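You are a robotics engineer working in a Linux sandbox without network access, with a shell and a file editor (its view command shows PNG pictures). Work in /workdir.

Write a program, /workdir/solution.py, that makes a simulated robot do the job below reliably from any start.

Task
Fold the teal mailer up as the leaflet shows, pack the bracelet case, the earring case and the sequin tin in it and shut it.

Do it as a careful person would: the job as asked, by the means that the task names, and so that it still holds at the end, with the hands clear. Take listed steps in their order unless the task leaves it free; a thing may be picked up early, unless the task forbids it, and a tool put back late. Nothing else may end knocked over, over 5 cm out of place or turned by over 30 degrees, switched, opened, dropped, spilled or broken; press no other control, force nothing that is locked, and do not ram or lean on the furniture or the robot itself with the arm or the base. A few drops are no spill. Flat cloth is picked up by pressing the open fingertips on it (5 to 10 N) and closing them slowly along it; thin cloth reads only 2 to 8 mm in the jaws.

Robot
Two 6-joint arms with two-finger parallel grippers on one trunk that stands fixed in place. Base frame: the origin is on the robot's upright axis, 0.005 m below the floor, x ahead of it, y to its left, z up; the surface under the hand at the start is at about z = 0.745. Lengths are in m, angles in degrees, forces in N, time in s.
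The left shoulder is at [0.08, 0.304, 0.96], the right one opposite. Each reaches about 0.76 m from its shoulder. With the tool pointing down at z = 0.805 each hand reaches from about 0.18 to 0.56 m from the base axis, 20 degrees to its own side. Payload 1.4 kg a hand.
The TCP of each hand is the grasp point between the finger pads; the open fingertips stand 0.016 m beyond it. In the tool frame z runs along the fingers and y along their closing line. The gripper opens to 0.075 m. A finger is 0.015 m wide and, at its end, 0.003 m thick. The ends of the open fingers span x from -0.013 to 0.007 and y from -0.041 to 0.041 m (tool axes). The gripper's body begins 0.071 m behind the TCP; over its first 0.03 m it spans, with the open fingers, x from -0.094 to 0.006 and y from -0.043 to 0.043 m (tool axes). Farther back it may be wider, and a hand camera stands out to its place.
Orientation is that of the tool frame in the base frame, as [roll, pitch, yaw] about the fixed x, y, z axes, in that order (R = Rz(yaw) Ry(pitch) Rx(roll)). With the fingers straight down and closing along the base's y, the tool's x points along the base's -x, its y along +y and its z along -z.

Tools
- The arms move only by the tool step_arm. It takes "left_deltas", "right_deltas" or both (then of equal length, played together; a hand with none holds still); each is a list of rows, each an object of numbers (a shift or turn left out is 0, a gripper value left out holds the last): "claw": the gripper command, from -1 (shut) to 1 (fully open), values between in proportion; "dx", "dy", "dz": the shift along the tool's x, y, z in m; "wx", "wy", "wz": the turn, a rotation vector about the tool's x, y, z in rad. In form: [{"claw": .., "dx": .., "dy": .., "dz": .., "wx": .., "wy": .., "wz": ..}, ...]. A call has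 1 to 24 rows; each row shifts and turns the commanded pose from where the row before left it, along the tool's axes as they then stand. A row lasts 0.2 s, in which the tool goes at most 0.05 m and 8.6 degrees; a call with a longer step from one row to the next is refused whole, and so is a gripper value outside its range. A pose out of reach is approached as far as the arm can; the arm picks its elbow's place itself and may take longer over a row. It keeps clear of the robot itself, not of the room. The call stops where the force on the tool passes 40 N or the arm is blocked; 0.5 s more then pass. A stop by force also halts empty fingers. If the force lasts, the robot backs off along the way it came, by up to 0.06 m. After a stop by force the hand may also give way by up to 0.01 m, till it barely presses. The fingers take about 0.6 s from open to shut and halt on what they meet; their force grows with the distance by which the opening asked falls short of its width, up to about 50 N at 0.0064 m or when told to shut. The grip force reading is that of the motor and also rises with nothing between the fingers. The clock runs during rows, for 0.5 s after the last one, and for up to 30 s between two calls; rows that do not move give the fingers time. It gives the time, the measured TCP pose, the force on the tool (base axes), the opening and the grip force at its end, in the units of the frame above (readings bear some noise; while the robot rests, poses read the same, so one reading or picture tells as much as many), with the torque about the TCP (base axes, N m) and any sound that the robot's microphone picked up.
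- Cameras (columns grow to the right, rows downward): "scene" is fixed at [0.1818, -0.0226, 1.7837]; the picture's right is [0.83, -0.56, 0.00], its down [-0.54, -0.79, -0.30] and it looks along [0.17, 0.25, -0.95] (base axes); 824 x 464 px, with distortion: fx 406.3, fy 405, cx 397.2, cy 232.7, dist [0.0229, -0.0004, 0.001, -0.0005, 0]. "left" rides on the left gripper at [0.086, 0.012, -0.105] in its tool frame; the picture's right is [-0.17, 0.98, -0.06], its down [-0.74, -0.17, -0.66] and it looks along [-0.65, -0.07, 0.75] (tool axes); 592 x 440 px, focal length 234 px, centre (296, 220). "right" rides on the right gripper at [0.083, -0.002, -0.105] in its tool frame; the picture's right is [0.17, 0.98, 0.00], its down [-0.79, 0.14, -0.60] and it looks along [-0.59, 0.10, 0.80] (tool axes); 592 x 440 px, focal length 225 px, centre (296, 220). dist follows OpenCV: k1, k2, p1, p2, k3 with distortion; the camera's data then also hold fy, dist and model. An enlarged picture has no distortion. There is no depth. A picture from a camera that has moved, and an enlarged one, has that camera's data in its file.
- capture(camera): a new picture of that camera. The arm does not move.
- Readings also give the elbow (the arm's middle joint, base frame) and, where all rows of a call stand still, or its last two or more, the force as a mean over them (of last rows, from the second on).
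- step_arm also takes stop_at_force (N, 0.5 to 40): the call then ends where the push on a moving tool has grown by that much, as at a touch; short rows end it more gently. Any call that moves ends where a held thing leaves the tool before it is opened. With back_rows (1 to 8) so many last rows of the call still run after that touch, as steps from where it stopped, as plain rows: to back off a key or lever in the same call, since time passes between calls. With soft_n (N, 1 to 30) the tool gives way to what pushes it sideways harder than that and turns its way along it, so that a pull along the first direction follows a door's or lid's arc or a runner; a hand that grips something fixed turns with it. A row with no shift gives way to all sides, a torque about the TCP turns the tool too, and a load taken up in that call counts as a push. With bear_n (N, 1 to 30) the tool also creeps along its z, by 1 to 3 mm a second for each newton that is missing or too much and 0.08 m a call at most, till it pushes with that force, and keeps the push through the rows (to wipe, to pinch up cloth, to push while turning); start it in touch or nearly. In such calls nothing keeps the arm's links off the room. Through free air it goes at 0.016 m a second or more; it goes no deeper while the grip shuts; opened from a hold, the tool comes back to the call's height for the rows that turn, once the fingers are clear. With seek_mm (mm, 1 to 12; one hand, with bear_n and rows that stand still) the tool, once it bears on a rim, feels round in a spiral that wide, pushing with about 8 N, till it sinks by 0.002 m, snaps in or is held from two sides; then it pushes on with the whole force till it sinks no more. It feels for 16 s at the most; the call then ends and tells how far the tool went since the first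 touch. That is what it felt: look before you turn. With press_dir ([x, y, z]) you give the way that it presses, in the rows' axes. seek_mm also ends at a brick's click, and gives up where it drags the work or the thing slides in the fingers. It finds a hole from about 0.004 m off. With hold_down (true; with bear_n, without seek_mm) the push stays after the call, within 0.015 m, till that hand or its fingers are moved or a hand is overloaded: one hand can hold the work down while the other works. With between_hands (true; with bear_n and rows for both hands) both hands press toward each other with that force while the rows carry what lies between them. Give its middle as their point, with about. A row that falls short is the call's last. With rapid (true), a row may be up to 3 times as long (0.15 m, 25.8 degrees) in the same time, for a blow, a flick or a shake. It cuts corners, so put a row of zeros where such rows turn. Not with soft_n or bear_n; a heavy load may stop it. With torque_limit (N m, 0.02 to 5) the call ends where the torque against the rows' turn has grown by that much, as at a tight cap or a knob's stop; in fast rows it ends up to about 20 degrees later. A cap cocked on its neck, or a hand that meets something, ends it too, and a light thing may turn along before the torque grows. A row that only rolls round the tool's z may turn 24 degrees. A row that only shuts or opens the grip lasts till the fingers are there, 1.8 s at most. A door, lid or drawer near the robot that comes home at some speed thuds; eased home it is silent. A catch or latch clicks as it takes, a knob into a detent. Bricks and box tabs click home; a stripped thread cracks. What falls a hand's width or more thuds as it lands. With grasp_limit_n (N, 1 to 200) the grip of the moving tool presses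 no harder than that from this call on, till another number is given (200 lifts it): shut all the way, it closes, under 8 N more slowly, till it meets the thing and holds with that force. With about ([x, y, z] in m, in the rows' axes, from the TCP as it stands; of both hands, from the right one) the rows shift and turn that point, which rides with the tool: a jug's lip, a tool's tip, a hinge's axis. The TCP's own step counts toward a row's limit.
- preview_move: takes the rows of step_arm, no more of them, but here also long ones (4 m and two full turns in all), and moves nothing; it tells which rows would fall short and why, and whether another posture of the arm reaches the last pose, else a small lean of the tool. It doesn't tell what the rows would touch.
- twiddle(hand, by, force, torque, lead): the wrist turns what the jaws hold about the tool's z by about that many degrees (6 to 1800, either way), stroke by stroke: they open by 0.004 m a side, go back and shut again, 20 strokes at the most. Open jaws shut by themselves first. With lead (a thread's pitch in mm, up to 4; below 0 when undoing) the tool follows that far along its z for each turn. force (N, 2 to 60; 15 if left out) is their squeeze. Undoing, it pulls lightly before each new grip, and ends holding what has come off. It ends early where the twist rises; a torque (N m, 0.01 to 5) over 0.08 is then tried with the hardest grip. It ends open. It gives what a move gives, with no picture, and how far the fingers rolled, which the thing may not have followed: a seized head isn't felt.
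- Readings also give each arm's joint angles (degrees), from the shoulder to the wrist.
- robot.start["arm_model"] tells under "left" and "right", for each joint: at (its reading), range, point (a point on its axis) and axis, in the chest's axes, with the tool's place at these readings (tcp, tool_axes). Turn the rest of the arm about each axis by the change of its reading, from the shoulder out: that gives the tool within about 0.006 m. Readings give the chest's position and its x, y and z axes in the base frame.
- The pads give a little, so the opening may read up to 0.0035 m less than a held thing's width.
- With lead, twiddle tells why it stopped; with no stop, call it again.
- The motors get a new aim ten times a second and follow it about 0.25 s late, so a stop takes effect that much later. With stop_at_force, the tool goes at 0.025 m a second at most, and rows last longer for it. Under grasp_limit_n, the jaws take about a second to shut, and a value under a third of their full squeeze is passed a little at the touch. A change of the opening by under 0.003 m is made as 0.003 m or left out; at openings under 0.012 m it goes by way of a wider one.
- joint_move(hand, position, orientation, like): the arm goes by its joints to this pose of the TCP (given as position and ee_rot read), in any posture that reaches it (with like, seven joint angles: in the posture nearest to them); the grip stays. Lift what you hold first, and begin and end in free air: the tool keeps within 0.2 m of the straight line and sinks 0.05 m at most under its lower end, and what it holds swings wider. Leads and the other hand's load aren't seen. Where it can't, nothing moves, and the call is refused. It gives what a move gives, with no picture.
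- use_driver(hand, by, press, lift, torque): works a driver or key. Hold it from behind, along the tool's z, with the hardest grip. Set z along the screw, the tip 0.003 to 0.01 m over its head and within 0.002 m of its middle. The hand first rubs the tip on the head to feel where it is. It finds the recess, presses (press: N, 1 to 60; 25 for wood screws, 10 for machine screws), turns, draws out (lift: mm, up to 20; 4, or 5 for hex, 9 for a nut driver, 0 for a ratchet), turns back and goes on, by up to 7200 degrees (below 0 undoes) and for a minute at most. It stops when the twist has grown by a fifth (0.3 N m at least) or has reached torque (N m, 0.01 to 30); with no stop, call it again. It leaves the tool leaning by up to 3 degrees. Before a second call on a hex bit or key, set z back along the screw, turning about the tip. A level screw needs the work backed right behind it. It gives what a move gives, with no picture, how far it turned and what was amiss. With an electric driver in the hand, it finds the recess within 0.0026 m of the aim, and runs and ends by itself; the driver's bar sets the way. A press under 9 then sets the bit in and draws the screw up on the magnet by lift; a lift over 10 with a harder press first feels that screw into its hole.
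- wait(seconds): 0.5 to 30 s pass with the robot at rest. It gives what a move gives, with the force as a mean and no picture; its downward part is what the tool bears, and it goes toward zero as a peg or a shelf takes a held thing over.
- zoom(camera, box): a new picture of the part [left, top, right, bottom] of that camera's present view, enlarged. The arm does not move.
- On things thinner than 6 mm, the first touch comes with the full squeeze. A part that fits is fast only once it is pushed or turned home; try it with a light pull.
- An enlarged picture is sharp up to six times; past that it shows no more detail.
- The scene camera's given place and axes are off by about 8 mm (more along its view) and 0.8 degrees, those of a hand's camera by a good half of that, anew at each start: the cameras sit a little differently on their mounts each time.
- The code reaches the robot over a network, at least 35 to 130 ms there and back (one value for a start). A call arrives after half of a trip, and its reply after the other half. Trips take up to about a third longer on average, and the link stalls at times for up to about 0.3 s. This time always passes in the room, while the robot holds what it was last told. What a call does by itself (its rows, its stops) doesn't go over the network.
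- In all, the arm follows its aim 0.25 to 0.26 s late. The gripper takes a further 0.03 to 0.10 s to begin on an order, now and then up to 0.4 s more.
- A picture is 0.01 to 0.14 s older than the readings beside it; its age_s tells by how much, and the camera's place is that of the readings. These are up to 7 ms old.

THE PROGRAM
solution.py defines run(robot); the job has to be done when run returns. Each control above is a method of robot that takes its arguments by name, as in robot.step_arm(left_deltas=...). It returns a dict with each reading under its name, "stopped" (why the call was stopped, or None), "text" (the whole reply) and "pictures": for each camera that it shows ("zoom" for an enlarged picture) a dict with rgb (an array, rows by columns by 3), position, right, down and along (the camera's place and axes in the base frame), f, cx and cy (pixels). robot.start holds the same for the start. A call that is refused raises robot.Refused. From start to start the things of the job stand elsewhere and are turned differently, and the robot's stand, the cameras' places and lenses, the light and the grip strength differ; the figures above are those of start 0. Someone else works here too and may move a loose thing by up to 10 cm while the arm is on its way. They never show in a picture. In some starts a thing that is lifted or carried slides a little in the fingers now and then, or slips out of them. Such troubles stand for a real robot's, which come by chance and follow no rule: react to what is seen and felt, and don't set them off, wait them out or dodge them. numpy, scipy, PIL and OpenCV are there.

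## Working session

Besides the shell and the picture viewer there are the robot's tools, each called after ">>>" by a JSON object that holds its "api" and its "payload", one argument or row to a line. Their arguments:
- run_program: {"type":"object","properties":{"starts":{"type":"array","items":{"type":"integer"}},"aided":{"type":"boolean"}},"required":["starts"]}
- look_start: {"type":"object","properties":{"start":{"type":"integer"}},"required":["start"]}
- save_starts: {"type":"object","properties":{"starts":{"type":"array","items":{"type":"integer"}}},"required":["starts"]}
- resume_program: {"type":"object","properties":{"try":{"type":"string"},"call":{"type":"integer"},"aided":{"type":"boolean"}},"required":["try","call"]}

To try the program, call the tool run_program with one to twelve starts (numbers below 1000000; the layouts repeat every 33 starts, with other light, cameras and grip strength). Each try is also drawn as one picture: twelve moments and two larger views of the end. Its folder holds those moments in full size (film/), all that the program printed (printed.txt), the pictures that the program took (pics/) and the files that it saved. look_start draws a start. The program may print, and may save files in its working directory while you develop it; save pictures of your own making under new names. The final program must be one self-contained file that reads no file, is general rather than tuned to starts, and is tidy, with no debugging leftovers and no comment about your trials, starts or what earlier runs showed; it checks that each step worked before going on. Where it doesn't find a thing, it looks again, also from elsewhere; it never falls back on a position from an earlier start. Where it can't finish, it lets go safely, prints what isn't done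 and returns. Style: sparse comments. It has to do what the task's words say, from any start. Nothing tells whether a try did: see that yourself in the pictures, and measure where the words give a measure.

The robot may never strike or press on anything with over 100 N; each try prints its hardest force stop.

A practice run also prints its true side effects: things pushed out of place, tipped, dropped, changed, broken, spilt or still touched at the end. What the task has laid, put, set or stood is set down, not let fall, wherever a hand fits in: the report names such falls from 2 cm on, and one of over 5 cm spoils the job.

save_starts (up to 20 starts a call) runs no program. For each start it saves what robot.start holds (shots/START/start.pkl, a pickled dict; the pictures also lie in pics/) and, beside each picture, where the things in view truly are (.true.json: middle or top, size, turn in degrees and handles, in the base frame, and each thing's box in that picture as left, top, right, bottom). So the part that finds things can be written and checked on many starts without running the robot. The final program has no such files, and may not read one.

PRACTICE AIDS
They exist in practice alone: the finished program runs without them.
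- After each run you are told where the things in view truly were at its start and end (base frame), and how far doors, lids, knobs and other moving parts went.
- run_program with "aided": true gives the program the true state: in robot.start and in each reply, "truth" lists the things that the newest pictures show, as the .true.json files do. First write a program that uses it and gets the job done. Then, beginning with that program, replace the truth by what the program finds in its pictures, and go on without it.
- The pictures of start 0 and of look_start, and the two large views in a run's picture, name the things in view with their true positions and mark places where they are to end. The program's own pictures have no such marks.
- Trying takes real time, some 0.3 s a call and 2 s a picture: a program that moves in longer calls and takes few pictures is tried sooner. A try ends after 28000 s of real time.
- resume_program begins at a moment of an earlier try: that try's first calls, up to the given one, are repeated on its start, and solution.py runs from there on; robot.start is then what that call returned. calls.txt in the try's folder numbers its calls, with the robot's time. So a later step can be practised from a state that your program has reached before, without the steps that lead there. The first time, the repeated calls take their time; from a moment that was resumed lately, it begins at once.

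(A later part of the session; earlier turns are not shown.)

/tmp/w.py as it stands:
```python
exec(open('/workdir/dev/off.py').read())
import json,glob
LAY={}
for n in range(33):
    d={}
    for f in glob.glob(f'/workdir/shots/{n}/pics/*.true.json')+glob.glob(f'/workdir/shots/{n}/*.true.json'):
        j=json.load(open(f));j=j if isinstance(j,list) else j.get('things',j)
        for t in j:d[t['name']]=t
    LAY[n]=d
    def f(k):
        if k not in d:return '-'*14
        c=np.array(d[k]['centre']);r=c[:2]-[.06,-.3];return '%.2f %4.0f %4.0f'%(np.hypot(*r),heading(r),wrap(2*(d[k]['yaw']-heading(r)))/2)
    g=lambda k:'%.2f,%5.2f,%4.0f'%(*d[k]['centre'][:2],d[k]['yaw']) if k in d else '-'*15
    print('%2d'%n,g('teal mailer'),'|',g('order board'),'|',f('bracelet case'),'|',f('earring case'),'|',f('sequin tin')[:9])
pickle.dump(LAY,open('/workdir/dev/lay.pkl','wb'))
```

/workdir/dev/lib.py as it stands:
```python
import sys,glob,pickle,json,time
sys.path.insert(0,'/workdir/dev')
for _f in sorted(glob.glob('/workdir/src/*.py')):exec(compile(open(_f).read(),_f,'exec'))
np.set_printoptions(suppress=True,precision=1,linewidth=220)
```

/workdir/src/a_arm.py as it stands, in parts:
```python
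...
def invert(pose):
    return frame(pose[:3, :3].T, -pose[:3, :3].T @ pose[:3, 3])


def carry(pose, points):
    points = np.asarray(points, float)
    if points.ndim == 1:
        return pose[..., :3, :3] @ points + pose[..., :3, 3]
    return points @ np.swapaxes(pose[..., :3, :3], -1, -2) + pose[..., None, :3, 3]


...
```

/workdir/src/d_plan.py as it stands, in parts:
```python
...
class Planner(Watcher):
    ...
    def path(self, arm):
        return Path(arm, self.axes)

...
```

```bash
cd /workdir && cat dev/w.py; cat dev/s.py; cat dev/l.sh; cat dev/tv.py
```

```text
"""Development wrapper: logging, truth, dumps, checkpoints."""
import os,traceback
exec(open('/workdir/dev/lib.py').read())
from devkit import log,Spy,truthline
LONG={'front':'front wall','back':'back wall','lid':'lid','tuck':'tuck flap'}
for _s in SIGN:
    for k,v in {'front ear':'front ear','back ear':'back ear','outer':'outer wall','top':'wall top','inner':'inner wall','wing':'lid wing'}.items():LONG[f'{_s} {k}']=f'{_s} {v}'
from devkit import SHORT
JL=open('joints.txt','w')
class Dev(Job):
    TRUTH=False;DUMP=True;STOP=True;TRACE=();CAM='zoom'
    def play(s,path,**k):
        super().play(path,**k);fn=[f.name for f in traceback.extract_stack()];a=path.arm
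        print(json.dumps([s.robot.n,a.name,[f for f in fn if f not in('play','steer','follow')][-1]]+[np.round(x,2).tolist() for x in(a.goal,a.q,a.slack,a.load,path.rows[-1][0]-path.rows[max(-2,-len(path.rows))][0])]),file=JL,flush=True)
        if set(fn)&set(s.TRACE) and 'travel' not in fn:
            a=path.arm
            if s.CAM=='zoom':Job.scene_view(s,carry(s.box,skin(s.angles)))
            else:s.robot.capture(camera={'own':a.name,'other':s.other(a).name}.get(s.CAM,s.CAM))
            T={t['name']:t for t in s.robot.last['truth']};B=s.true_box(T['teal mailer']) if 'teal mailer' in T else s.box
            log(f'    ~{s.robot.n}',[f for f in fn if f not in('play','steer','follow')][-1],a.name[0],carry(invert(B@s.mirror),a.tip()[:3,3]).round().astype(int),'lag',((a.tip()-a.tip(a.goal))[:3,3]@s.axes[:3,:3]).round().astype(int),'g%.0f'%s.opening(a),truthline(T.values()))
    def fresh(s):
        return {t['name']:t for r in s.seen for t in r.get('truth') or []}
    def hand_view(s,*a,**k):
        v=super().hand_view(*a,**k);s.keep(v,a[0].name);return v
    def scene_view(s,*a,**k):
        v=super().scene_view(*a,**k);s.keep(v,'scene');return v
    def keep(s,v,name):
        s.seen.append({'truth':s.robot.last.get('truth')});p=dict(v.picture);p['rgb']=cv2.imencode('.png',p['rgb'])[1]
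        s.shots.append((name,p,v.pose,v.doubt[::3],s.greys[name],s.robot_balls(0),[(a.q,s.opening(a)) for a in s.arms.values()]))
    def dump(s,kind,**k):
        if s.DUMP:pickle.dump(dict(k,shots=s.shots,truth=s.fresh(),step=s.step,side=s.side,shift=s.shift),open(f'{kind}_{s.robot.n:04d}.pkl','wb'))
    def true_box(s,t):return s.shift@level(*np.array(t['centre'][:2])*1e3,t['yaw'],s.z0)
    def survey(s):
        s.seen,s.shots=[],[];super().survey();T=s.fresh()
        if T:
            t=T['teal mailer'];s.z0=t['centre'][2]*1e3
            yaw=heading(np.subtract(T['teal mailer right wall top']['centre'],T['teal mailer left wall top']['centre']))
            s.shift=s.box@invert(level(*np.array(t['centre'][:2])*1e3,yaw,s.z0));log('  box err',s.box[:3,3]-np.array(t['centre'])*1e3,round(wrap(place_of(s.box)[2]-yaw),2),t['foot_top_z'])
        log('  box',place_of(s.box),'edge %d %.2f'%s.room.edge,'things',[n[:3] for n in s.things]);s.dump('survey',box=s.box)
    def calibrate(s,S):
        e={a:a.eye for a in s.arms.values()};super().calibrate(S)
        E=np.array([(invert(a.tip(q))@s.box@c@invert(a.eye))[:3,3] for a,q,c in S])
        log('  cal',len(S),E.std(0),*[x for a in e for x in(a.offset,(a.eye-e[a])[:3,3])])
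    def look(s,*arms,**k):
        s.seen,s.shots=[],[];prior=(s.box,dict(s.angles),s.doubt.copy());
        try:fit=super().look(*arms,**k)
        finally:T=s.fresh();s.dump('look',prior=prior,drift=s.drift.copy(),unsure=k.get('unsure',()))
        o=f'  #{s.robot.n} '+(truthline(T.values()) if T else '%d,%d y%d '%tuple(place_of(s.box))+' '.join(f'{SHORT[LONG[n]]}={a:.0f}' for n,a in s.angles.items() if abs(a)>2))+f' |{fit.matched},{fit.share:.2f}'
        if 'teal mailer' in T:
            B=s.true_box(T['teal mailer']);e=place_of(invert(B)@s.box);o+=' e%.0f,%.0f,%.0f'%tuple(e)
            if s.TRUTH and (np.abs(e)>[3,3,1.5]).any():s.box=B;o+='!'
        for n in HINGES:
            t=T.get('teal mailer '+LONG[n])
            if t and 'now' in t:
                if abs(s.angles[n]-t['now'])>3.5 and not(n.split()[0] in s.locked and 'wing' not in n):o+=f" {SHORT[LONG[n]]}{s.angles[n]-t['now']:+.0f}"
                if s.TRUTH:s.angles[n]=t['now']
        log(o);return fit
    def note_thing(s,name,views,*a):
        ok=super().note_thing(name,views,*a);t=s.robot.truth.get(name)
        if s.step>0:
            s.shots=s.shots[-len(views):];s.dump('thing',name=name,box=s.box)
            if t and ok:
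                e=place_of(invert(s.shift@level(*np.array(t['centre'][:2])*1e3,t['yaw']))@s.things[name]);p=THINGS[name][2];e[2]=(e[2]+p/2)%p-p/2;log('  thing',name,e)
        return ok
    def pack(s,name):
        super().pack(name);t=s.robot.truth.get(name)
        if t:log('  ',name,carry(invert(s.true_box(s.robot.truth['teal mailer']))@s.shift,np.array(t['centre'])*1e3),'tilt',t['tilt'])
    def report(s,staying,best,stages,arguments):
        f=lambda A:','.join(str(getattr(a,'name',[a])[0]) for a in A if np.ndim(a)==0 and not callable(a))
        if stages:log('  station %.0f>%.0f'%(staying,best),*[g.args[0].name[0].upper()+'%d,%d,%d'%tuple(place_of(g.args[-1][-1])) for g in stages])
        else:log('  station %.0f'%staying,s.side[0],f(arguments))
    def station(s,plan,variants,home=HOME):
        A=super().station(plan,variants,home);P={a:placed(s.mirror,np.array(k)) for a,k in plan(*A).items()};B=s.box[None]
        c=[s.crowding(B)[0],s.strain(P,B)[0],s.risk(P,B)[0]]
        if sum(c)>10:
            card=cKDTree(carry(s.box,skin(s.angles)));W=[a.balls(a.inverse(s.box@p),40) for a,p in P.items()];o=''
            low=lambda n,x,t:f' {n}{x.min():.0f}@{[int(i) for i in np.unravel_index(x.argmin(),x.shape)]}' if x.min()<t else ''
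            for (a,p),b in zip(P.items(),W):o+=' '+a.name[0]+':'+low('ease',a.ease(s.box@p),4)+low('room',clearance(s.room.obstacles,b,RADII),10)+low('card',clearance(card,b,RADII)[:,LINKS],7)+low('edge',s.room.depth((s.box@p)[:,:3,3])+999*(p[:,2,3]>=3),48)
            if len(W)==2:o+=low('arms',np.minimum(spacing(W[0],W[1][:1]),spacing(W[1][:1],W[0]))[:,LINKS],14)
            log('    crowd,strain,risk',np.int32(c),o)
        return A
    TRIES=0
    def attempt(s,name,work,done,hinges):
        if not s.TRIES:return super().attempt(name,work,done,hinges)
        for _ in range(s.TRIES):
            work()
            if done():return True
    def recover(s,h):
        e=sys.exc_info()[1]
        if s.STOP:raise
        log('  TROUBLE',repr(e),'<'.join(f'{f.name}:{f.lineno}' for f in traceback.extract_tb(e.__traceback__)[::-1][:5]));super().recover(h)
    def save(s):
        r=s.robot;s.robot=None;s.seen,s.shots=[],[];pickle.dump((r.n,r.truth,s.__dict__),open(f'ck{s.step:02d}.pkl','wb'));s.robot=r
def main(robot,ck=None,until=99,cls=Dev,only=None,**flags):
    for k,v in flags.items():setattr(cls,k,v)
    if ck:
        job=cls.__new__(cls);n,T,job.__dict__=pickle.load(open('/workdir/runs/'+ck,'rb'));job.robot=Spy(robot,n);job.robot.truth=T
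        for a in job.arms.values():a.__class__=Arm
        for k,v in dict(packer=None,right_limit=-348).items():job.__dict__.setdefault(k,v)
        if not hasattr(job,'drift'):
            job.drift=DRIFT.copy()
            for job.side in job.locked:job.fix(front=89.5, back=89.5, front_ear=89.6, back_ear=89.6, outer=89.7, top=77, inner=102.3)
    else:job=cls(Spy(robot));job.step=0;job.shift=np.eye(4);job.seen,job.shots=[],[]
    t0=time.time()
    for i,(name,*rest) in list(enumerate(job.steps()))[job.step:until]:
        if only and i not in only:continue
        job.step=i;job.save();log(f'[{i}] {name} #{job.robot.n} t={job.robot.t:.0f} real={time.time()-t0:.0f}')
        try:ok=job.attempt(name,*rest)
        except Exception as e:
            log('FAIL',repr(e),'<'.join(f'{f.name}:{f.lineno}' for f in traceback.extract_tb(e.__traceback__)[::-1][:6]));ok=False
        if not ok:log('STOPPED at',i,name);break
    else:job.step=i+1;job.save();log(f'DONE #{job.robot.n} t={job.robot.t:.0f} real={time.time()-t0:.0f}')
    return job
"""s.py N | run ids: one-paragraph summaries"""
import sys,glob,re
A=sys.argv[1:];D=sorted(glob.glob('/workdir/runs/*/'))
D=D[-int(A[0]):] if len(A[0])<3 else [d for d in D if d.split('/')[-2][:3] in A]
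K={1:'F',2:'Li',3:'Ri',4:'T',5:'B',6:'F',7:'Rbe',8:'Rfe',9:'Lbe',10:'Lfe',11:'Rt',12:'Lt',16:'Rw',17:'Lw',18:'T',19:'L'}
for d in D:
    o=d.split('/')[-2]+':'
    for st in re.split(r'\n(?=\[\d+\])',open(d+'log.txt').read()):
        L=st.split('\n');m=re.match(r'\[(\d+)\]',L[0])
        if not m:continue
        i=int(m[1]);x=[];v=None
        for l in L[1:]+['  station']:
            l=l.strip()
            if l.startswith('station'):
                if v and run:x.append(v)
                v=None;run='>' not in l
                if not run:x.append('>')
            elif l.startswith(('TROUBLE','FAIL')):
                x.append('!'+re.sub(r"^TROUBLE |Trouble|\('|'\)|the ",'',l.rsplit(' ',1)[0])[:50]+'@'+'<'.join([f.split(':')[0] for f in l.split()[-1].split('<') if f.split(':')[0] not in('play','steer','follow','attempt','clamp','confirm')][:2])+'!');run=False
            elif l.startswith(('DONE','STOPPED')):x.append(l)
            elif 'tilt' in l:x.append(re.sub(r'\.\d*','',l[l.index('['):]).replace(' tilt 0',''))
            elif 'click' in l:x.append('clk')
            elif '!!' in l and i>4:x.append('('+l.split('!!')[1][1:40]+')')
            m=re.search(rf' {K.get(i)}=(-?\d+)',l)
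            if m:v=m[1]
        if x:o+=f' [{i}]'+' '.join(x)
    print(' '.join(o.split()),'\n')
bash /workdir/dev/last.sh "$@" | sed -E 's/ ([LR]i=1[78]|[LR][bf]e=(8[0-9]|9[01])|[LR]i=(9[89]|10[0-7])|[LR]o=(89|90)|[LR]t=(7[2-9]|8[01])|[BF]=(8[89]|9[01]))//g; s/,74[0-9]//'
"""tv.py from to keys [run]: compact trace"""
import sys,glob,re
D=sorted(glob.glob(f'/workdir/runs/{sys.argv[4] if len(sys.argv)>4 else ""}*/'))[-1];K=sys.argv[3].split(',');last=None;o=[]
for l in open(D+'trace.txt'):
    w=l.split();n=int(w[0][1:])
    if int(sys.argv[1])<=n<=int(sys.argv[2]):
        d=dict(x.split('=') for x in w if '=' in x);d['p']=' '.join(x for x in w[1:] if '=' not in x);v='/'.join(d.get(k,'') for k in K)
        if v!=last and v.strip('/'):o.append(f'#{n}:{v}');last=v
print(' '.join(o))
```

```bash
cd /workdir && python3 dev/s.py 095; cut -c1-260 runs/095_start3/log.txt | head -60
```

```text
095_start1: [1]20 [2]18 [3]!stopped in row 8 (left hand): force on tool passed@lift_flap! !stopped in row 8 (left hand): force on tool passed@lift_flap! !stopped in row 8 (left hand): force on tool passed@lift_flap! !stopped in row 8 (left hand): force on tool passed@lift_flap! !stopped in row 8 (left hand): force on tool passed@lift_flap! STOPPED at 3 start the right wall 

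095_start3: [1]17 > !jaws missed card@take_front<tow! > !jaws missed card@take_front<tow! > !jaws missed card@take_front<tow! STOPPED at 1 start the front wall 

095_start5: [1]15 > 34 [2]> > 21 [3]> 20 [4]> 16 [5]28 > 38 [6]> 88 [7]> -1 -1 -1 STOPPED at 7 turn the right back ear in -1 

095_start9: [1]15 25 [2]15 [3]STOPPED at 3 start the right wall 

[0] find the mailer #2 t=2 real=0
  cal 10 [0.5 0.6 0.3] [-1.6 -0.8 -0.1  0.6 -1.   3.2] [ 1.4 -1.2 -4.5] [ 1.8 -0.7 -0.2 -2.1  2.6 -0.5] [-0.7 -4.2  4.9]
  box err [0.1 6.1 1.3] 1.32 [0.746, 0.749]
  box [ 441.1  234.1 -102.2] edge 280 -0.04 things ['bra', 'ear', 'seq']
[1] start the front wall #30 t=46 real=51
  station 9 r l,-90,-35,38
  #33 441,228,747 y-104 |431,0.95 e2,1,0
  #42 441,228,747 y-104 |444,0.96 e1,1,0
  station 9 r l,-90,-35,38
  #45 441,228,747 y-104 |431,0.95 e0,0,0
  #54 441,228,747 y-103 F=17 |435,0.94 e0,0,-0
  station 10>6 L402,344,-141
  #58 441,228,747 y-103 F=17 |514,0.90 e-3,0,-0
  TROUBLE Trouble('the jaws missed the card') clamp:296<take_front:344<tow:353<station:270<station:73
  #67 463,222,747 y-104 F=17 |372,0.87 e-0,-0,-0
  station 30>6 L396,326,-151
  #70 463,222,747 y-104 F=17 |505,0.90 e-0,0,-0
  TROUBLE Trouble('the jaws missed the card') clamp:296<take_front:344<tow:353<station:270<station:73
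  #79 484,215,747 y-106 F=17 |364,0.85 e0,0,0
  station 89>6 L409,358,-145
  #82 484,215,747 y-106 F=17 |508,0.90 e1,0,0
  TROUBLE Trouble('the jaws missed the card') clamp:296<take_front:344<tow:353<station:270<station:73
  #91 505,207,747 y-108 F=17 |363,0.85 e-0,0,0
STOPPED at 1 start the front wall
```

```bash
cd /workdir && ls runs/095_start3 | head -40; sed -n 33,55p runs/095_start3/calls.txt | cut -c1-220; cat dev/devkit.py | head -70
```

```text
calls.txt
ck00.pkl
ck01.pkl
film
film.png
joints.txt
log.txt
look_0033.pkl
look_0042.pkl
look_0045.pkl
look_0054.pkl
look_0058.pkl
look_0067.pkl
look_0070.pkl
look_0079.pkl
look_0082.pkl
look_0091.pkl
pics
printed.txt
solution.py
survey_0030.pkl
trace.txt
33 58.0 s zoom
34 59.8 s step_arm
35 60.7 s step_arm
36 61.5 s step_arm
37 62.4 s step_arm
38 64.6 s step_arm
39 69.3 s step_arm
40 71.6 s step_arm
41 71.7 s capture
42 71.9 s zoom
43 75.6 s step_arm
44 75.7 s capture
45 75.9 s zoom
46 77.7 s step_arm
47 78.6 s step_arm
48 79.4 s step_arm
49 80.3 s step_arm
50 82.6 s step_arm
51 87.8 s step_arm
52 90.0 s step_arm
53 90.2 s capture
54 90.3 s zoom
55 99.2 s step_arm
import pickle,numpy as np,time
np.set_printoptions(suppress=True,precision=1,linewidth=220)
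LOG=open('log.txt','w');TRACE=open('trace.txt','w')
def log(*a): print(*a,file=LOG);LOG.flush()
SHORT={'front wall':'F','back wall':'B','lid':'L','tuck flap':'T'}
for s in('left','right'):
    for k,v in {'front ear':'fe','back ear':'be','outer wall':'o','wall top':'t','inner wall':'i','lid wing':'w'}.items():SHORT[s+' '+k]=s[0].upper()+v
def truthline(tr):
    o=[]
    for t in tr:
        n=t['name']
        if n=='teal mailer':o.insert(0,"%.0f,%.0f,%.0f"%tuple(np.array(t['centre'])*1e3)+f" y{t['yaw']:.0f}"+(f" t{t['tilt']}" if t['tilt'] else ''))
        elif n[12:] in SHORT and abs(t.get('now',0))>.5:o.append(f"{SHORT[n[12:]]}={t['now']:.0f}")
    return ' '.join(o[:1]+sorted(o[1:]))
class Spy:
    """Counts calls, keeps replies and logs what is unusual."""
    def __init__(s,robot,n=0):s._r=robot;s.start=robot.start;s.Refused=robot.Refused;s.n=n;s.truth={};s.calls=[];s.t=0;s._tr(robot.start)
    def _tr(s,r):
        for t in r.get('truth') or []:s.truth[t['name']]=t
    def __getattr__(s,k):
        f=getattr(s._r,k)
        def g(**a):
            try:r=f(**a)
            except s.Refused as e:log('   REFUSED',k,str(e)[:200]);raise
            s.n+=1;s._tr(r);s.t=r.get('time_s',s.t);s.last=r
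            if r.get('truth'):print(f'#{s.n}',truthline(r['truth']),file=TRACE,flush=True)
            if k not in('capture','zoom'):
                x=[l for l in r['text'].split('\n') if not l.startswith(('time_s','left_','right_','chest','left joints allow','right joints allow','stops so far'))]
                if x:log(f'  #{s.n} !!',' | '.join(x)[:300])
            return r
        return g
```

```bash
cd /workdir && python3 - <<'E'
import json,numpy as np,pickle,sys
sys.path.insert(0,'dev')
exec(open('dev/lib.py').read())
np.set_printoptions(suppress=True,precision=1,linewidth=200)
import types
m=types.ModuleType('w');m.__dict__.update(globals());sys.modules['w']=m
for run in ('095_start3','095_start5','095_start9','095_start1'):
    n,T,D=pickle.load(open(f'runs/{run}/ck01.pkl','rb'))
    import glob
    looks={int(f[-8:-4]):f for f in glob.glob(f'runs/{run}/look_*.pkl')}
    print(run)
    for l in open(f'runs/{run}/joints.txt'):
        n,a,fn,goal,q,slack,load,_=json.loads(l)
        if fn!='lift_flap' or abs(load[2])<20:continue
        arm=D['arms'][a];k=max(x for x in looks if x<n);d=pickle.load(open(looks[k],'rb'))
        k2=min(x for x in looks if x>n);d2=pickle.load(open(looks[k2],'rb'))
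        B=d2['prior'][0]
        P=invert(B)@arm.tip(np.array(q));G=invert(B)@arm.tip(np.array(goal))
        f=carry(P,[[0,37.5,0],[0,-37.5,0]]);g=carry(G,[[0,37.5,0],[0,-37.5,0]])
        print(n,a,d['step'],'fingers',f.ravel(),'goal',g.ravel(),{t['name'][12:]:round(t['now']) for t in d2['truth'].values() if abs(t.get('now',0))>1})
E
```

```text
095_start3
38 left 1 fingers [ -33.1  -54.5    0.7  -33.1 -129.4   -1.6] goal [ -35.   -52.     2.   -35.  -127.    -1.3] {}
50 left 1 fingers [ -31.8  -58.1   -1.6  -32.1 -133.1   -3.4] goal [ -35.   -52.     2.   -35.  -126.9   -1.3] {'front wall': 17}
095_start5
38 left 1 fingers [  35.8 -134.2   -4.3   36.1  -59.2   -3.2] goal [  35.  -126.9   -1.3   35.   -52.     2. ] {'front wall': 15}
62 left 1 fingers [  36.2 -128.9   -4.7   35.9  -53.9   -2.9] goal [  35.  -126.4   -1.3   35.   -51.5    2. ] {'front wall': 34}
86 left 2 fingers [-154.1   -2.2   -1.9 -229.    -2.    -6.3] goal [-158.     0.     2.  -233.     0.    -1.2] {'front wall': 34}
110 left 2 fingers [-151.3   -3.6   -3.6 -226.1   -3.4   -8.9] goal [-158.     0.     2.  -232.9    0.    -1.3] {'front wall': 34}
122 left 2 fingers [-152.9   -3.1   -7.8 -227.7   -3.   -12.7] goal [-158.     0.     2.  -232.9    0.    -1.3] {'left inner wall': 21, 'front wall': 34}
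148 left 3 fingers [159.9   1.5  -0.5 234.9   1.6  -2.3] goal [158.    0.    2.  232.9   0.   -1.3] {'right inner wall': 20, 'front wall': 34}
186 left 4 fingers [ 23.3 309.5  -7.   23.3 234.6  -4.3] goal [ 25.  308.9  -1.3  25.  233.9   2. ] {'tuck flap': 16}
095_start9
38 right 1 fingers [  34.6 -130.3   -2.1   34.3  -55.3   -0.2] goal [  35.  -126.9   -1.3   35.   -52.     2. ] {'front wall': 15}
50 right 1 fingers [  33.4 -128.8   -2.1   33.2  -53.8    0.1] goal [  35.  -126.4   -1.3   35.   -51.5    2. ] {'front wall': 25}
63 left 2 fingers [-235.1   -0.3   -5.4 -160.2   -0.6   -3.1] goal [-232.9    0.    -1.2 -158.     0.1    2. ] {'left inner wall': 15, 'front wall': 25}
78 right 3 fingers [161.2  -7.    0.3 236.2  -7.   -0.4] goal [158.   -0.1   2.  232.9  -0.1  -1.3] {'front wall': 25}
90 right 3 fingers [162.2  -6.1  -0.8 237.2  -6.   -0.7] goal [158.   -0.    2.  232.9  -0.   -1.3] {'front wall': 25}
102 right 3 fingers [161.5  -5.8   0.  236.5  -5.6  -0.2] goal [158.   -0.    2.  233.   -0.   -1.3] {'front wall': 25}
114 right 3 fingers [161.5  -6.4  -0.9 236.5  -5.7  -0.7] goal [158.   -0.    2.  232.9  -0.   -1.3] {'front wall': 25}
126 right 3 fingers [162.7  -5.6  -0.2 237.7  -5.2   0.1] goal [158.   -0.    2.  233.   -0.   -1.3] {'front wall': 25}
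095_start1
38 left 1 fingers [ -32.1  -52.7    1.4  -32.7 -127.7   -0.7] goal [ -35.   -52.     2.   -35.  -127.    -1.3] {'front wall': 20}
50 left 2 fingers [-234.1   -0.3   -3.5 -159.2   -0.1   -1. ] goal [-232.9    0.    -1.3 -158.     0.     2. ] {'left inner wall': 18, 'front wall': 20}
```

```bash
cd /workdir && cat src/c_sight.py
```

```text
# ------------------------------------------------------------------- sight

def tint(rgb):
    """Red and blue against green, as logarithms."""
    light = np.log(rgb.astype(np.float32) + 8)
    return light[..., ::2] - light[..., 1:2]


def grey_of(picture):
    colours = tint(picture["rgb"])
    return np.median(colours[(picture["rgb"].max(-1) > 70) & (np.abs(colours[..., 0]) < 0.4)], axis=0)


def pick(image, pixels, outside=0):
    """The image's values at these pixels."""
    grid = np.float32(pixels).reshape(-1, *pixels.shape[-2:])
    values = cv2.remap(image, grid, None, cv2.INTER_LINEAR, borderValue=outside)
    return values.reshape(pixels.shape[:-1] + image.shape[2:])


def project(lens, points):
    """Pixels of points that are given in a camera's axes."""
    x, y = np.moveaxis(np.clip(points[..., :2] / np.maximum(points[..., 2:], 1), -3, 3), -1, 0)
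    k1, k2, p1, p2, k3 = np.zeros(5) if lens.get("dist") is None else lens["dist"]
    square = x * x + y * y
    bulge = 1 + square * (k1 + square * (k2 + square * k3)) + 2 * (p1 * y + p2 * x)
    return np.stack([(x * bulge + p2 * square) * lens["f"] + lens["cx"] - 0.5,
                     (y * bulge + p1 * square) * lens.get("fy", lens["f"]) + lens["cy"] - 0.5], -1)


class View:
    """A picture, the pose of its camera, and how far that pose may be off (mm, degrees)."""

    def __init__(self, picture, pose, doubt, grey, balls):
        self.picture, self.pose, self.doubt = picture, pose, np.repeat(doubt, 3)
        self.rgb = cv2.GaussianBlur(picture["rgb"].astype(np.float32), (0, 0), 0.7)
        self.tint = tint(self.rgb) - np.float32(grey)
        self.teal = np.clip((-self.tint[..., 0] - 0.15) / 0.2, 0, 1)
        self.green = np.maximum(self.rgb[..., 1] - self.rgb[..., 0] * np.float32(np.exp(-grey[0])), 0)
        y, x = np.indices(self.teal.shape)[:, 2::4, 2::4] + 0.5
        self.rays = unit(np.stack([x - picture["cx"], y - picture["cy"], 0 * x + picture["f"]], -1))
        self.hidden = self.covered(balls)

    def pixels(self, points):
        return project(self.picture, carry(invert(self.pose), points))

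    def covered(self, balls):
        """Where these balls stand in the way."""
        middles, radii = carry(invert(self.pose), balls[:, :3]), balls[:, 3]
        tangent = (middles ** 2).sum(1) - radii ** 2
        apart_from_lens = tangent > 30 ** 2
        met = (self.rays @ middles[apart_from_lens].T > np.sqrt(tangent[apart_from_lens])).any(-1)
        return cv2.resize(cv2.dilate(np.float32(met), np.ones((3, 3))), self.teal.shape[::-1])

    def mismatch(self, panels):
        """How much of the picture is teal beside these panels, or not teal on them, as a share of its teal."""
        seen = self.hidden[2::4, 2::4] < 0.5
        teal = self.teal[2::4, 2::4][seen]
        return np.abs(teal - np.isfinite(cast(panels, np.zeros(3), self.rays[seen]))).sum() / (teal.sum() + 800)

    def edges(self, box, angles, change, span):
        """For each edge point in sight: how it shifts with each unknown, and how well each shift suits."""
        into = invert(self.pose @ nudge(change))
        panels = into @ box @ fold(angles)
        own = panels[EDGE_PANEL]
        points, outward, normal = each(own, EDGE) + own[:, :3, 3], each(own, EDGE_OUT), own[:, :3, 2]
        facing = -(unit(points) * normal).sum(1)
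        points = points + HALF_CARD * normal * np.sign(facing)[:, None]
        pixels = project(self.picture, points)
        rates = np.stack([project(self.picture, points + axis) - pixels for axis in np.eye(3)], 1)
        across = unit((np.cross(normal, outward)[..., None] * rates).sum(1)[:, ::-1] * [1, -1])
        across *= np.sign(((outward[..., None] * rates).sum(1) * across).sum(1))[:, None]
        slope = (rates * across[:, None]).sum(-1)

        def depth(shift):
            return cast(panels, np.zeros(3), unit(points + shift * unit(slope)))

        lone = np.isinf(depth(3.5)) & np.isinf(depth(7))
        cut = EDGE_NEIGHBOUR < 0
        bent = (normal * panels[EDGE_NEIGHBOUR, :3, 2]).sum(1) < cos(35)
        ends = lone | cut & ((unit(points) * outward).sum(1) < -0.3)
        inside = depth(-2.5)
        keep = ((cut | bent) & (np.abs(facing) > 0.08) & (points[:, 2] > 30) & (inside < np.inf)
                & (depth(0) > length(points) - 6) & (pick(self.hidden, pixels, 1) < 0.5))
        if not keep.any():
            return np.zeros((0, len(HINGES) + 9)), np.zeros((0, 4 * span + 1))

        axes = np.vstack([panels[0, :3, 2], each(panels[1:], np.cross([PANELS[n][2] for n in HINGES], Z))])
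        pivots = each(panels, np.array([place * way for _, place, way, _ in PANELS.values()])) + panels[:, :3, 3]
        turning = np.radians((np.cross(axes, points[:, None] - pivots) * slope[:, None]).sum(-1))
        turning[:, 1:] *= HANGS_ON[EDGE_PANEL]
        shifts = np.c_[slope @ panels[0, :3, :2], turning, -slope, np.radians(np.cross(slope, points))]
        return shifts[keep], self.profiles(pixels[keep], across[keep], span, ends[keep, None], lone[keep, None])

    def profiles(self, pixels, across, span, ends, lone):
        """How much like the card's edge the picture looks, each half pixel along these lines."""
        line = pixels[:, None] + np.arange(-span - 4, span + 4.1, 0.5)[:, None] * across[:, None]
        green, teal, hidden = pick(self.green, line), pick(self.teal, line), pick(self.hidden, line, 1)

        def at(values, shift):
            return values[:, 8 + shift:values.shape[1] - 8 + shift]

        drop = (at(green, -2) - at(green, 2)) / (np.maximum(at(green, -5), at(green, 5)) + 8)
        match = np.where(ends, np.maximum(drop, 0), np.abs(drop)) * at(teal, -5) * (1 - 0.8 * lone * at(teal, 8))
        return np.where(at(hidden, 0) > 0.5, 0.1, np.tanh(match))


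def search(shifts, profiles, state, doubt):
    """The change of the unknowns that puts the most edge points on edges."""
    middle, rows = profiles.shape[1] // 2, np.arange(len(profiles))[:, None]
    width = middle // 8 | 1
    merit = np.pad(cv2.blur(cv2.dilate(np.float32(profiles), np.ones((1, width))), (width, 1)), ((0, 0), (1, 1)))
    singles = np.eye(len(state))[:, None] * np.linspace(-3, 3, 61)[:, None]
    places = np.array(list(product(np.linspace(-2.5, 2.5, 15), repeat=3))) @ np.eye(len(state))[:3]
    step = np.zeros(len(state))
    for moves in [places, *singles[3:3 + len(HINGES)], places / 5]:
        trials = step + moves * doubt
        cells = np.clip(2 * shifts @ trials.T + middle + 1.5, 0, 2 * middle + 2).astype(int)
        step = trials[np.argmax(merit[rows, cells].sum(0) - (((state + trials) / doubt) ** 2).sum(1))]
    return step


def polish(shifts, profiles, state, doubt):
    """The change of the unknowns that brings edge points onto the nearest edges, and the doubt that is left."""
    middle, rows = profiles.shape[1] // 2, np.arange(len(profiles))
    peak = np.argmax((profiles * (1 - 0.4 * np.abs(np.linspace(-1, 1, 2 * middle + 1))))[:, 1:-1], 1) + 1
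    before, best, after = (profiles[rows, peak + k] for k in (-1, 0, 1))
    miss = (peak - middle + np.clip((after - before) / np.maximum(4 * best - 2 * before - 2 * after, 1e-3), -1, 1)) / 2
    step = np.zeros(len(state))
    for _ in range(4):
        weight = (best > 0.15) * best / (1 + (middle / 6) ** 2) / (1 + ((miss - shifts @ step) * 8 / middle) ** 2)
        spread = np.linalg.inv(shifts.T * weight @ shifts + np.diag(doubt ** -2.0))
        step = spread @ (shifts.T * weight @ miss - state / doubt ** 2)
    return step, np.sqrt(np.diag(spread)), np.sum(best > 0.25)


class Fit:
    """The mailer's model laid on the edges in some views. The doubt is that of its x, y, yaw and hinges."""

    def __init__(self, views, box, angles, doubt):
        count = len(doubt)
        doubt = np.concatenate([doubt] + [view.doubt for view in views])
        state = np.zeros(len(doubt))
        for span in (60, 40, 24, 12, 7, 4, 3):
            self.box = box @ level(*state[:3])
            self.angles = {name: angles[name] + change for name, change in zip(HINGES, state[3:])}
            changes = state[count:].reshape(-1, 6)
            self.cameras = [view.pose @ nudge(change) for view, change in zip(views, changes)]
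            found = [view.edges(self.box, self.angles, change, span) for view, change in zip(views, changes)]
            shifts = np.vstack([np.c_[own[:, :count], np.kron(which, own[:, count:])]
                                for which, (own, _) in zip(np.eye(len(views)), found)])
            profiles = np.vstack([own for _, own in found])
            if span > 20 and len(profiles):
                state += search(shifts, profiles, state, doubt)
            else:
                step, left, self.matched = polish(shifts, profiles, state, doubt)
                state += step
        self.doubt, self.share = left[:count], self.matched / max(len(profiles), 1)
        mismatch = sum(view.mismatch(invert(camera) @ self.box @ fold(self.angles))
                       for view, camera in zip(views, self.cameras))
        self.score = self.matched - 0.2 * len(profiles) - 500 * mismatch


# -------------------------------------------------------------------- room

CELL = 4
GRID = np.stack(np.meshgrid(np.arange(0, 940, CELL), np.arange(-760, 900, CELL), 0.0, indexing="ij"), -1)[:, :, 0]
MOUNTS = np.array([[60, y, z, 62] for y in (-300, 300) for z in (870, 930, 990)])


def disc(radius):
    return cv2.getStructuringElement(cv2.MORPH_ELLIPSE, (2 * radius + 1,) * 2)


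def from_above(view, height):
    """The pixels of a level grid, and which of its cells the robot leaves in sight."""
    cells, lens = GRID + height * Z, view.pose[:3, 3]
    pixels = view.pixels(cells)
    seen = pick(view.hidden, pixels, 1) < 0.05
    for top in (800, 850):
        x, y, _ = np.moveaxis(cells + (lens - cells) * (top - height) / (lens[2] - height), -1, 0)
        seen &= (x > 165) | (np.abs(y) > 445)
    return pixels, seen


def find_mailer(view, box, angles, yaws):
    """The pose at which the mailer's shape covers the most teal, or None."""
    height, lens = box[2, 3], view.pose[:3, 3] - box[:3, 3]
    pixels, seen = from_above(view, height)
    teal = (pick(view.teal, pixels) > 0.5) & (pick(view.tint, pixels)[..., 1] < 0.3)
    votes = np.float32(seen * (2.0 * teal - 1))
    outlines = [carry(pose, outline) for pose, outline in zip(fold(angles), OUTLINES)]
    best, pose = 0.2, None
    for yaw in yaws:
        card = np.zeros((171, 171), np.float32)
        for outline in outlines:
            rays = outline @ turn(Z, yaw).T - lens
            cv2.fillPoly(card, [np.int32((lens - rays * lens[2] / rays[:, 2:])[:, 1::-1] / CELL + 85.5)], 1)
        score = cv2.filter2D(votes, -1, 2 * card - cv2.dilate(card, disc(4)), borderType=cv2.BORDER_CONSTANT)
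        if score.max() / card.sum() > best:
            best, pose = score.max() / card.sum(), level(*GRID.reshape(-1, 3)[score.argmax(), :2], yaw, height)
    return pose


class Room:
    """The table's front edge and what stands on the table beside the mailer."""

    def __init__(self, views, box, things):
        self.height = box[2, 3]
        colours, contrast = np.full(GRID.shape, np.nan, np.float32), np.full(GRID.shape[:2], np.inf)
        for view in views:
            pixels, seen = from_above(view, self.height)
            light = np.log(cv2.GaussianBlur(pick(view.rgb, pixels), (0, 0), 0.7) + 8)
            steps = cv2.morphologyEx(light, cv2.MORPH_GRADIENT, disc(1)).max(-1)
            seen = cv2.erode(np.uint8(seen), disc(3)) > 0
            colours[seen], contrast[seen] = np.fmax(colours, light)[seen], np.minimum(contrast, steps)[seen]
        card = cv2.dilate(np.uint8(panel_at(carry(invert(box), GRID)) >= 0), disc(3)) > 0
        colours[card] = np.nan
        self.edge = self.front_edge(colours, box)
        rough = np.uint8((contrast > 0.13) & np.isfinite(contrast) & ~card & (self.depth(GRID) > 16))
        _, labels, stats, _ = cv2.connectedComponentsWithStats(rough)
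        self.clutter = (rough > 0) & (stats[labels, cv2.CC_STAT_AREA] > 25)
        cells = GRID[::2, ::2][self.clutter[::2, ::2]]
        middles = np.reshape([pose[:2, 3] for pose in things.values()], (-1, 2))
        tall = cells[length(cells[:, None, :2] - middles).min(1, initial=np.inf) > 110]
        self.fixed = np.vstack([cells + 4 * Z] + [tall[::2] + z * Z for z in range(25, 200, 25)]) + self.height * Z
        self.set_out(things)

    def set_out(self, things):
        self.obstacles = cKDTree(np.vstack([self.fixed] + [carry(pose, rim(name)) for name, pose in things.items()]))

    @staticmethod
    def front_edge(colours, box):
        """The line x = a + b y across which the colour changes the most steadily."""
        a, b = np.meshgrid(np.arange(100, 420, 3.0), np.arange(-0.4, 0.4, 0.01))
        y = np.arange(-450, 750, 8.0)
        cells = (np.stack(np.broadcast_arrays(y, a[..., None] + b[..., None] * y), -1) - GRID[0, 0, 1::-1]) / CELL
        step = np.abs(pick(colours, cells + [0, 1.5], np.nan) - pick(colours, cells - [0, 1.5], np.nan)).max(-1)
        beyond = np.abs(pick(colours, cells + [0, 9], np.nan) - pick(colours, cells + [0, 2], np.nan)).max(-1)
        score = np.nansum(np.minimum(step, 0.2) - np.minimum(beyond, 0.2) - 0.04, -1)
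        score[a + b * box[1, 3] > box[0, 3] - 50] = 0
        best = score.argmax()
        return (a.flat[best], b.flat[best]) if score.max() > 1 else (150.0, 0.0)

    def depth(self, points):
        """How far points lie behind the table's front edge."""
        return points[..., 0] - self.edge[0] - self.edge[1] * points[..., 1]


# ------------------------------------------------------------------ things

THICK, BOARD = 17, 9
# Length, width, the turn after which it looks the same, and tint.
THINGS = {
    "bracelet case": (100, 40, 180, (0.27, 0.49)),
    "earring case": (50, 50, 90, (0.86, 0.03)),
    "sequin tin": (44, 44, 15, (0.21, -0.77)),
}
COMPASS = turn(Z, np.arange(0, 360, 15)) @ X


def corners(name):
    """The corners of a thing's coloured part, from the middle of its underside."""
    long, wide, period, _ = THINGS[name]
    if period < 90:
        return (wide / 2 - 2.5) * COMPASS + THICK * Z
    return np.array(list(product((-long / 2, long / 2), (-wide / 2, wide / 2), (4, THICK))))


def rim(name):
    """Points round a thing's top."""
    long, wide, period, _ = THINGS[name]
    ring = COMPASS if period < 90 else COMPASS / np.abs(COMPASS).max(1)[:, None]
    return ring * [long / 2, wide / 2, 0] + THICK * Z


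def find_thing(view, name, height):
    """How badly the best patch of its colour suits its shape (mm), and the pose that this gives."""
    *_, period, colour = THINGS[name]
    along = view.tint @ np.float32(unit(colour))
    lens, ways, best = view.picture, COMPASS[:, :2].T, (np.inf, None)
    mask = np.uint8((along > 0.45 * length(colour)) & (along > cos(28) * length(view.tint)))
    mask = cv2.morphologyEx(mask, cv2.MORPH_CLOSE, disc(1 + int(4 * lens["f"] / (view.pose[2, 3] - height))))
    patches, _ = cv2.findContours(mask, cv2.RETR_EXTERNAL, cv2.CHAIN_APPROX_NONE)
    for patch in sorted(patches, key=cv2.contourArea)[-6:]:
        x, y = patch.mean((0, 1))
        ray = view.pose[:3, :3] @ [x - lens["cx"], y - lens["cy"], lens["f"]]
        scale = (height + THICK - view.pose[2, 3]) / min(ray[2], -1e-3)
        middle, extent = view.pose[:3, 3] + scale * ray, (patch[:, 0] @ ways).max(0) + 0.4
        if not 400 < cv2.contourArea(patch) * scale ** 2 < 12000 or scale > 4:
            continue

        def misfit(place):
            return scale * ((view.pixels(carry(level(*place, height), corners(name))) @ ways).max(0) - extent)

        guess = min(([*middle[:2], yaw] for yaw in range(0, period, 15)), key=lambda place: length(misfit(place)))
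        result = least_squares(misfit, guess, max_nfev=12)
        error = result.fun.std() + abs(result.fun.mean()) / 4
        if error < best[0]:
            best = error, level(*result.x, height)
    return best
```

```bash
cd /workdir && python3 - <<'E'
import pickle,cv2,numpy as np,json
ims=[]
for s in (1,6,9,21):
    d=pickle.load(open(f'shots/{s}/start.pkl','rb'));im=d['pictures']['scene']['rgb'][:,150:650,::-1].copy()
    cv2.putText(im,str(s),(5,20),0,.7,(0,0,255),2);ims.append(im)
cv2.imwrite('dev/a.png',np.vstack([np.hstack(ims[:2]),np.hstack(ims[2:])]))
E
ls shots/1 shots/1/pics; python3 -c "
import json,glob
for s in (1,9):
  for t in json.load(open(glob.glob(f'/workdir/shots/{s}/pics/*scene*true.json')[0])):
    if 'mailer ' not in t['name']:print(s,{k:v for k,v in t.items() if k in('name','centre','yaw','tilt','foot_top_z')})
"
```

```text
shots/1:
pics
start.pkl

shots/1/pics:
000_left.json
000_left.png
000_left.true.json
000_right.json
000_right.png
000_right.true.json
000_scene.json
000_scene.png
000_scene.true.jsonTraceback (most recent call last):
  File "<string>", line 5, in <module>
    if 'mailer ' not in t['name']:print(s,{k:v for k,v in t.items() if k in('name','centre','yaw','tilt','foot_top_z')})
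                        ~^^^^^^^^
TypeError: string indices must be integers, not 'str'
```

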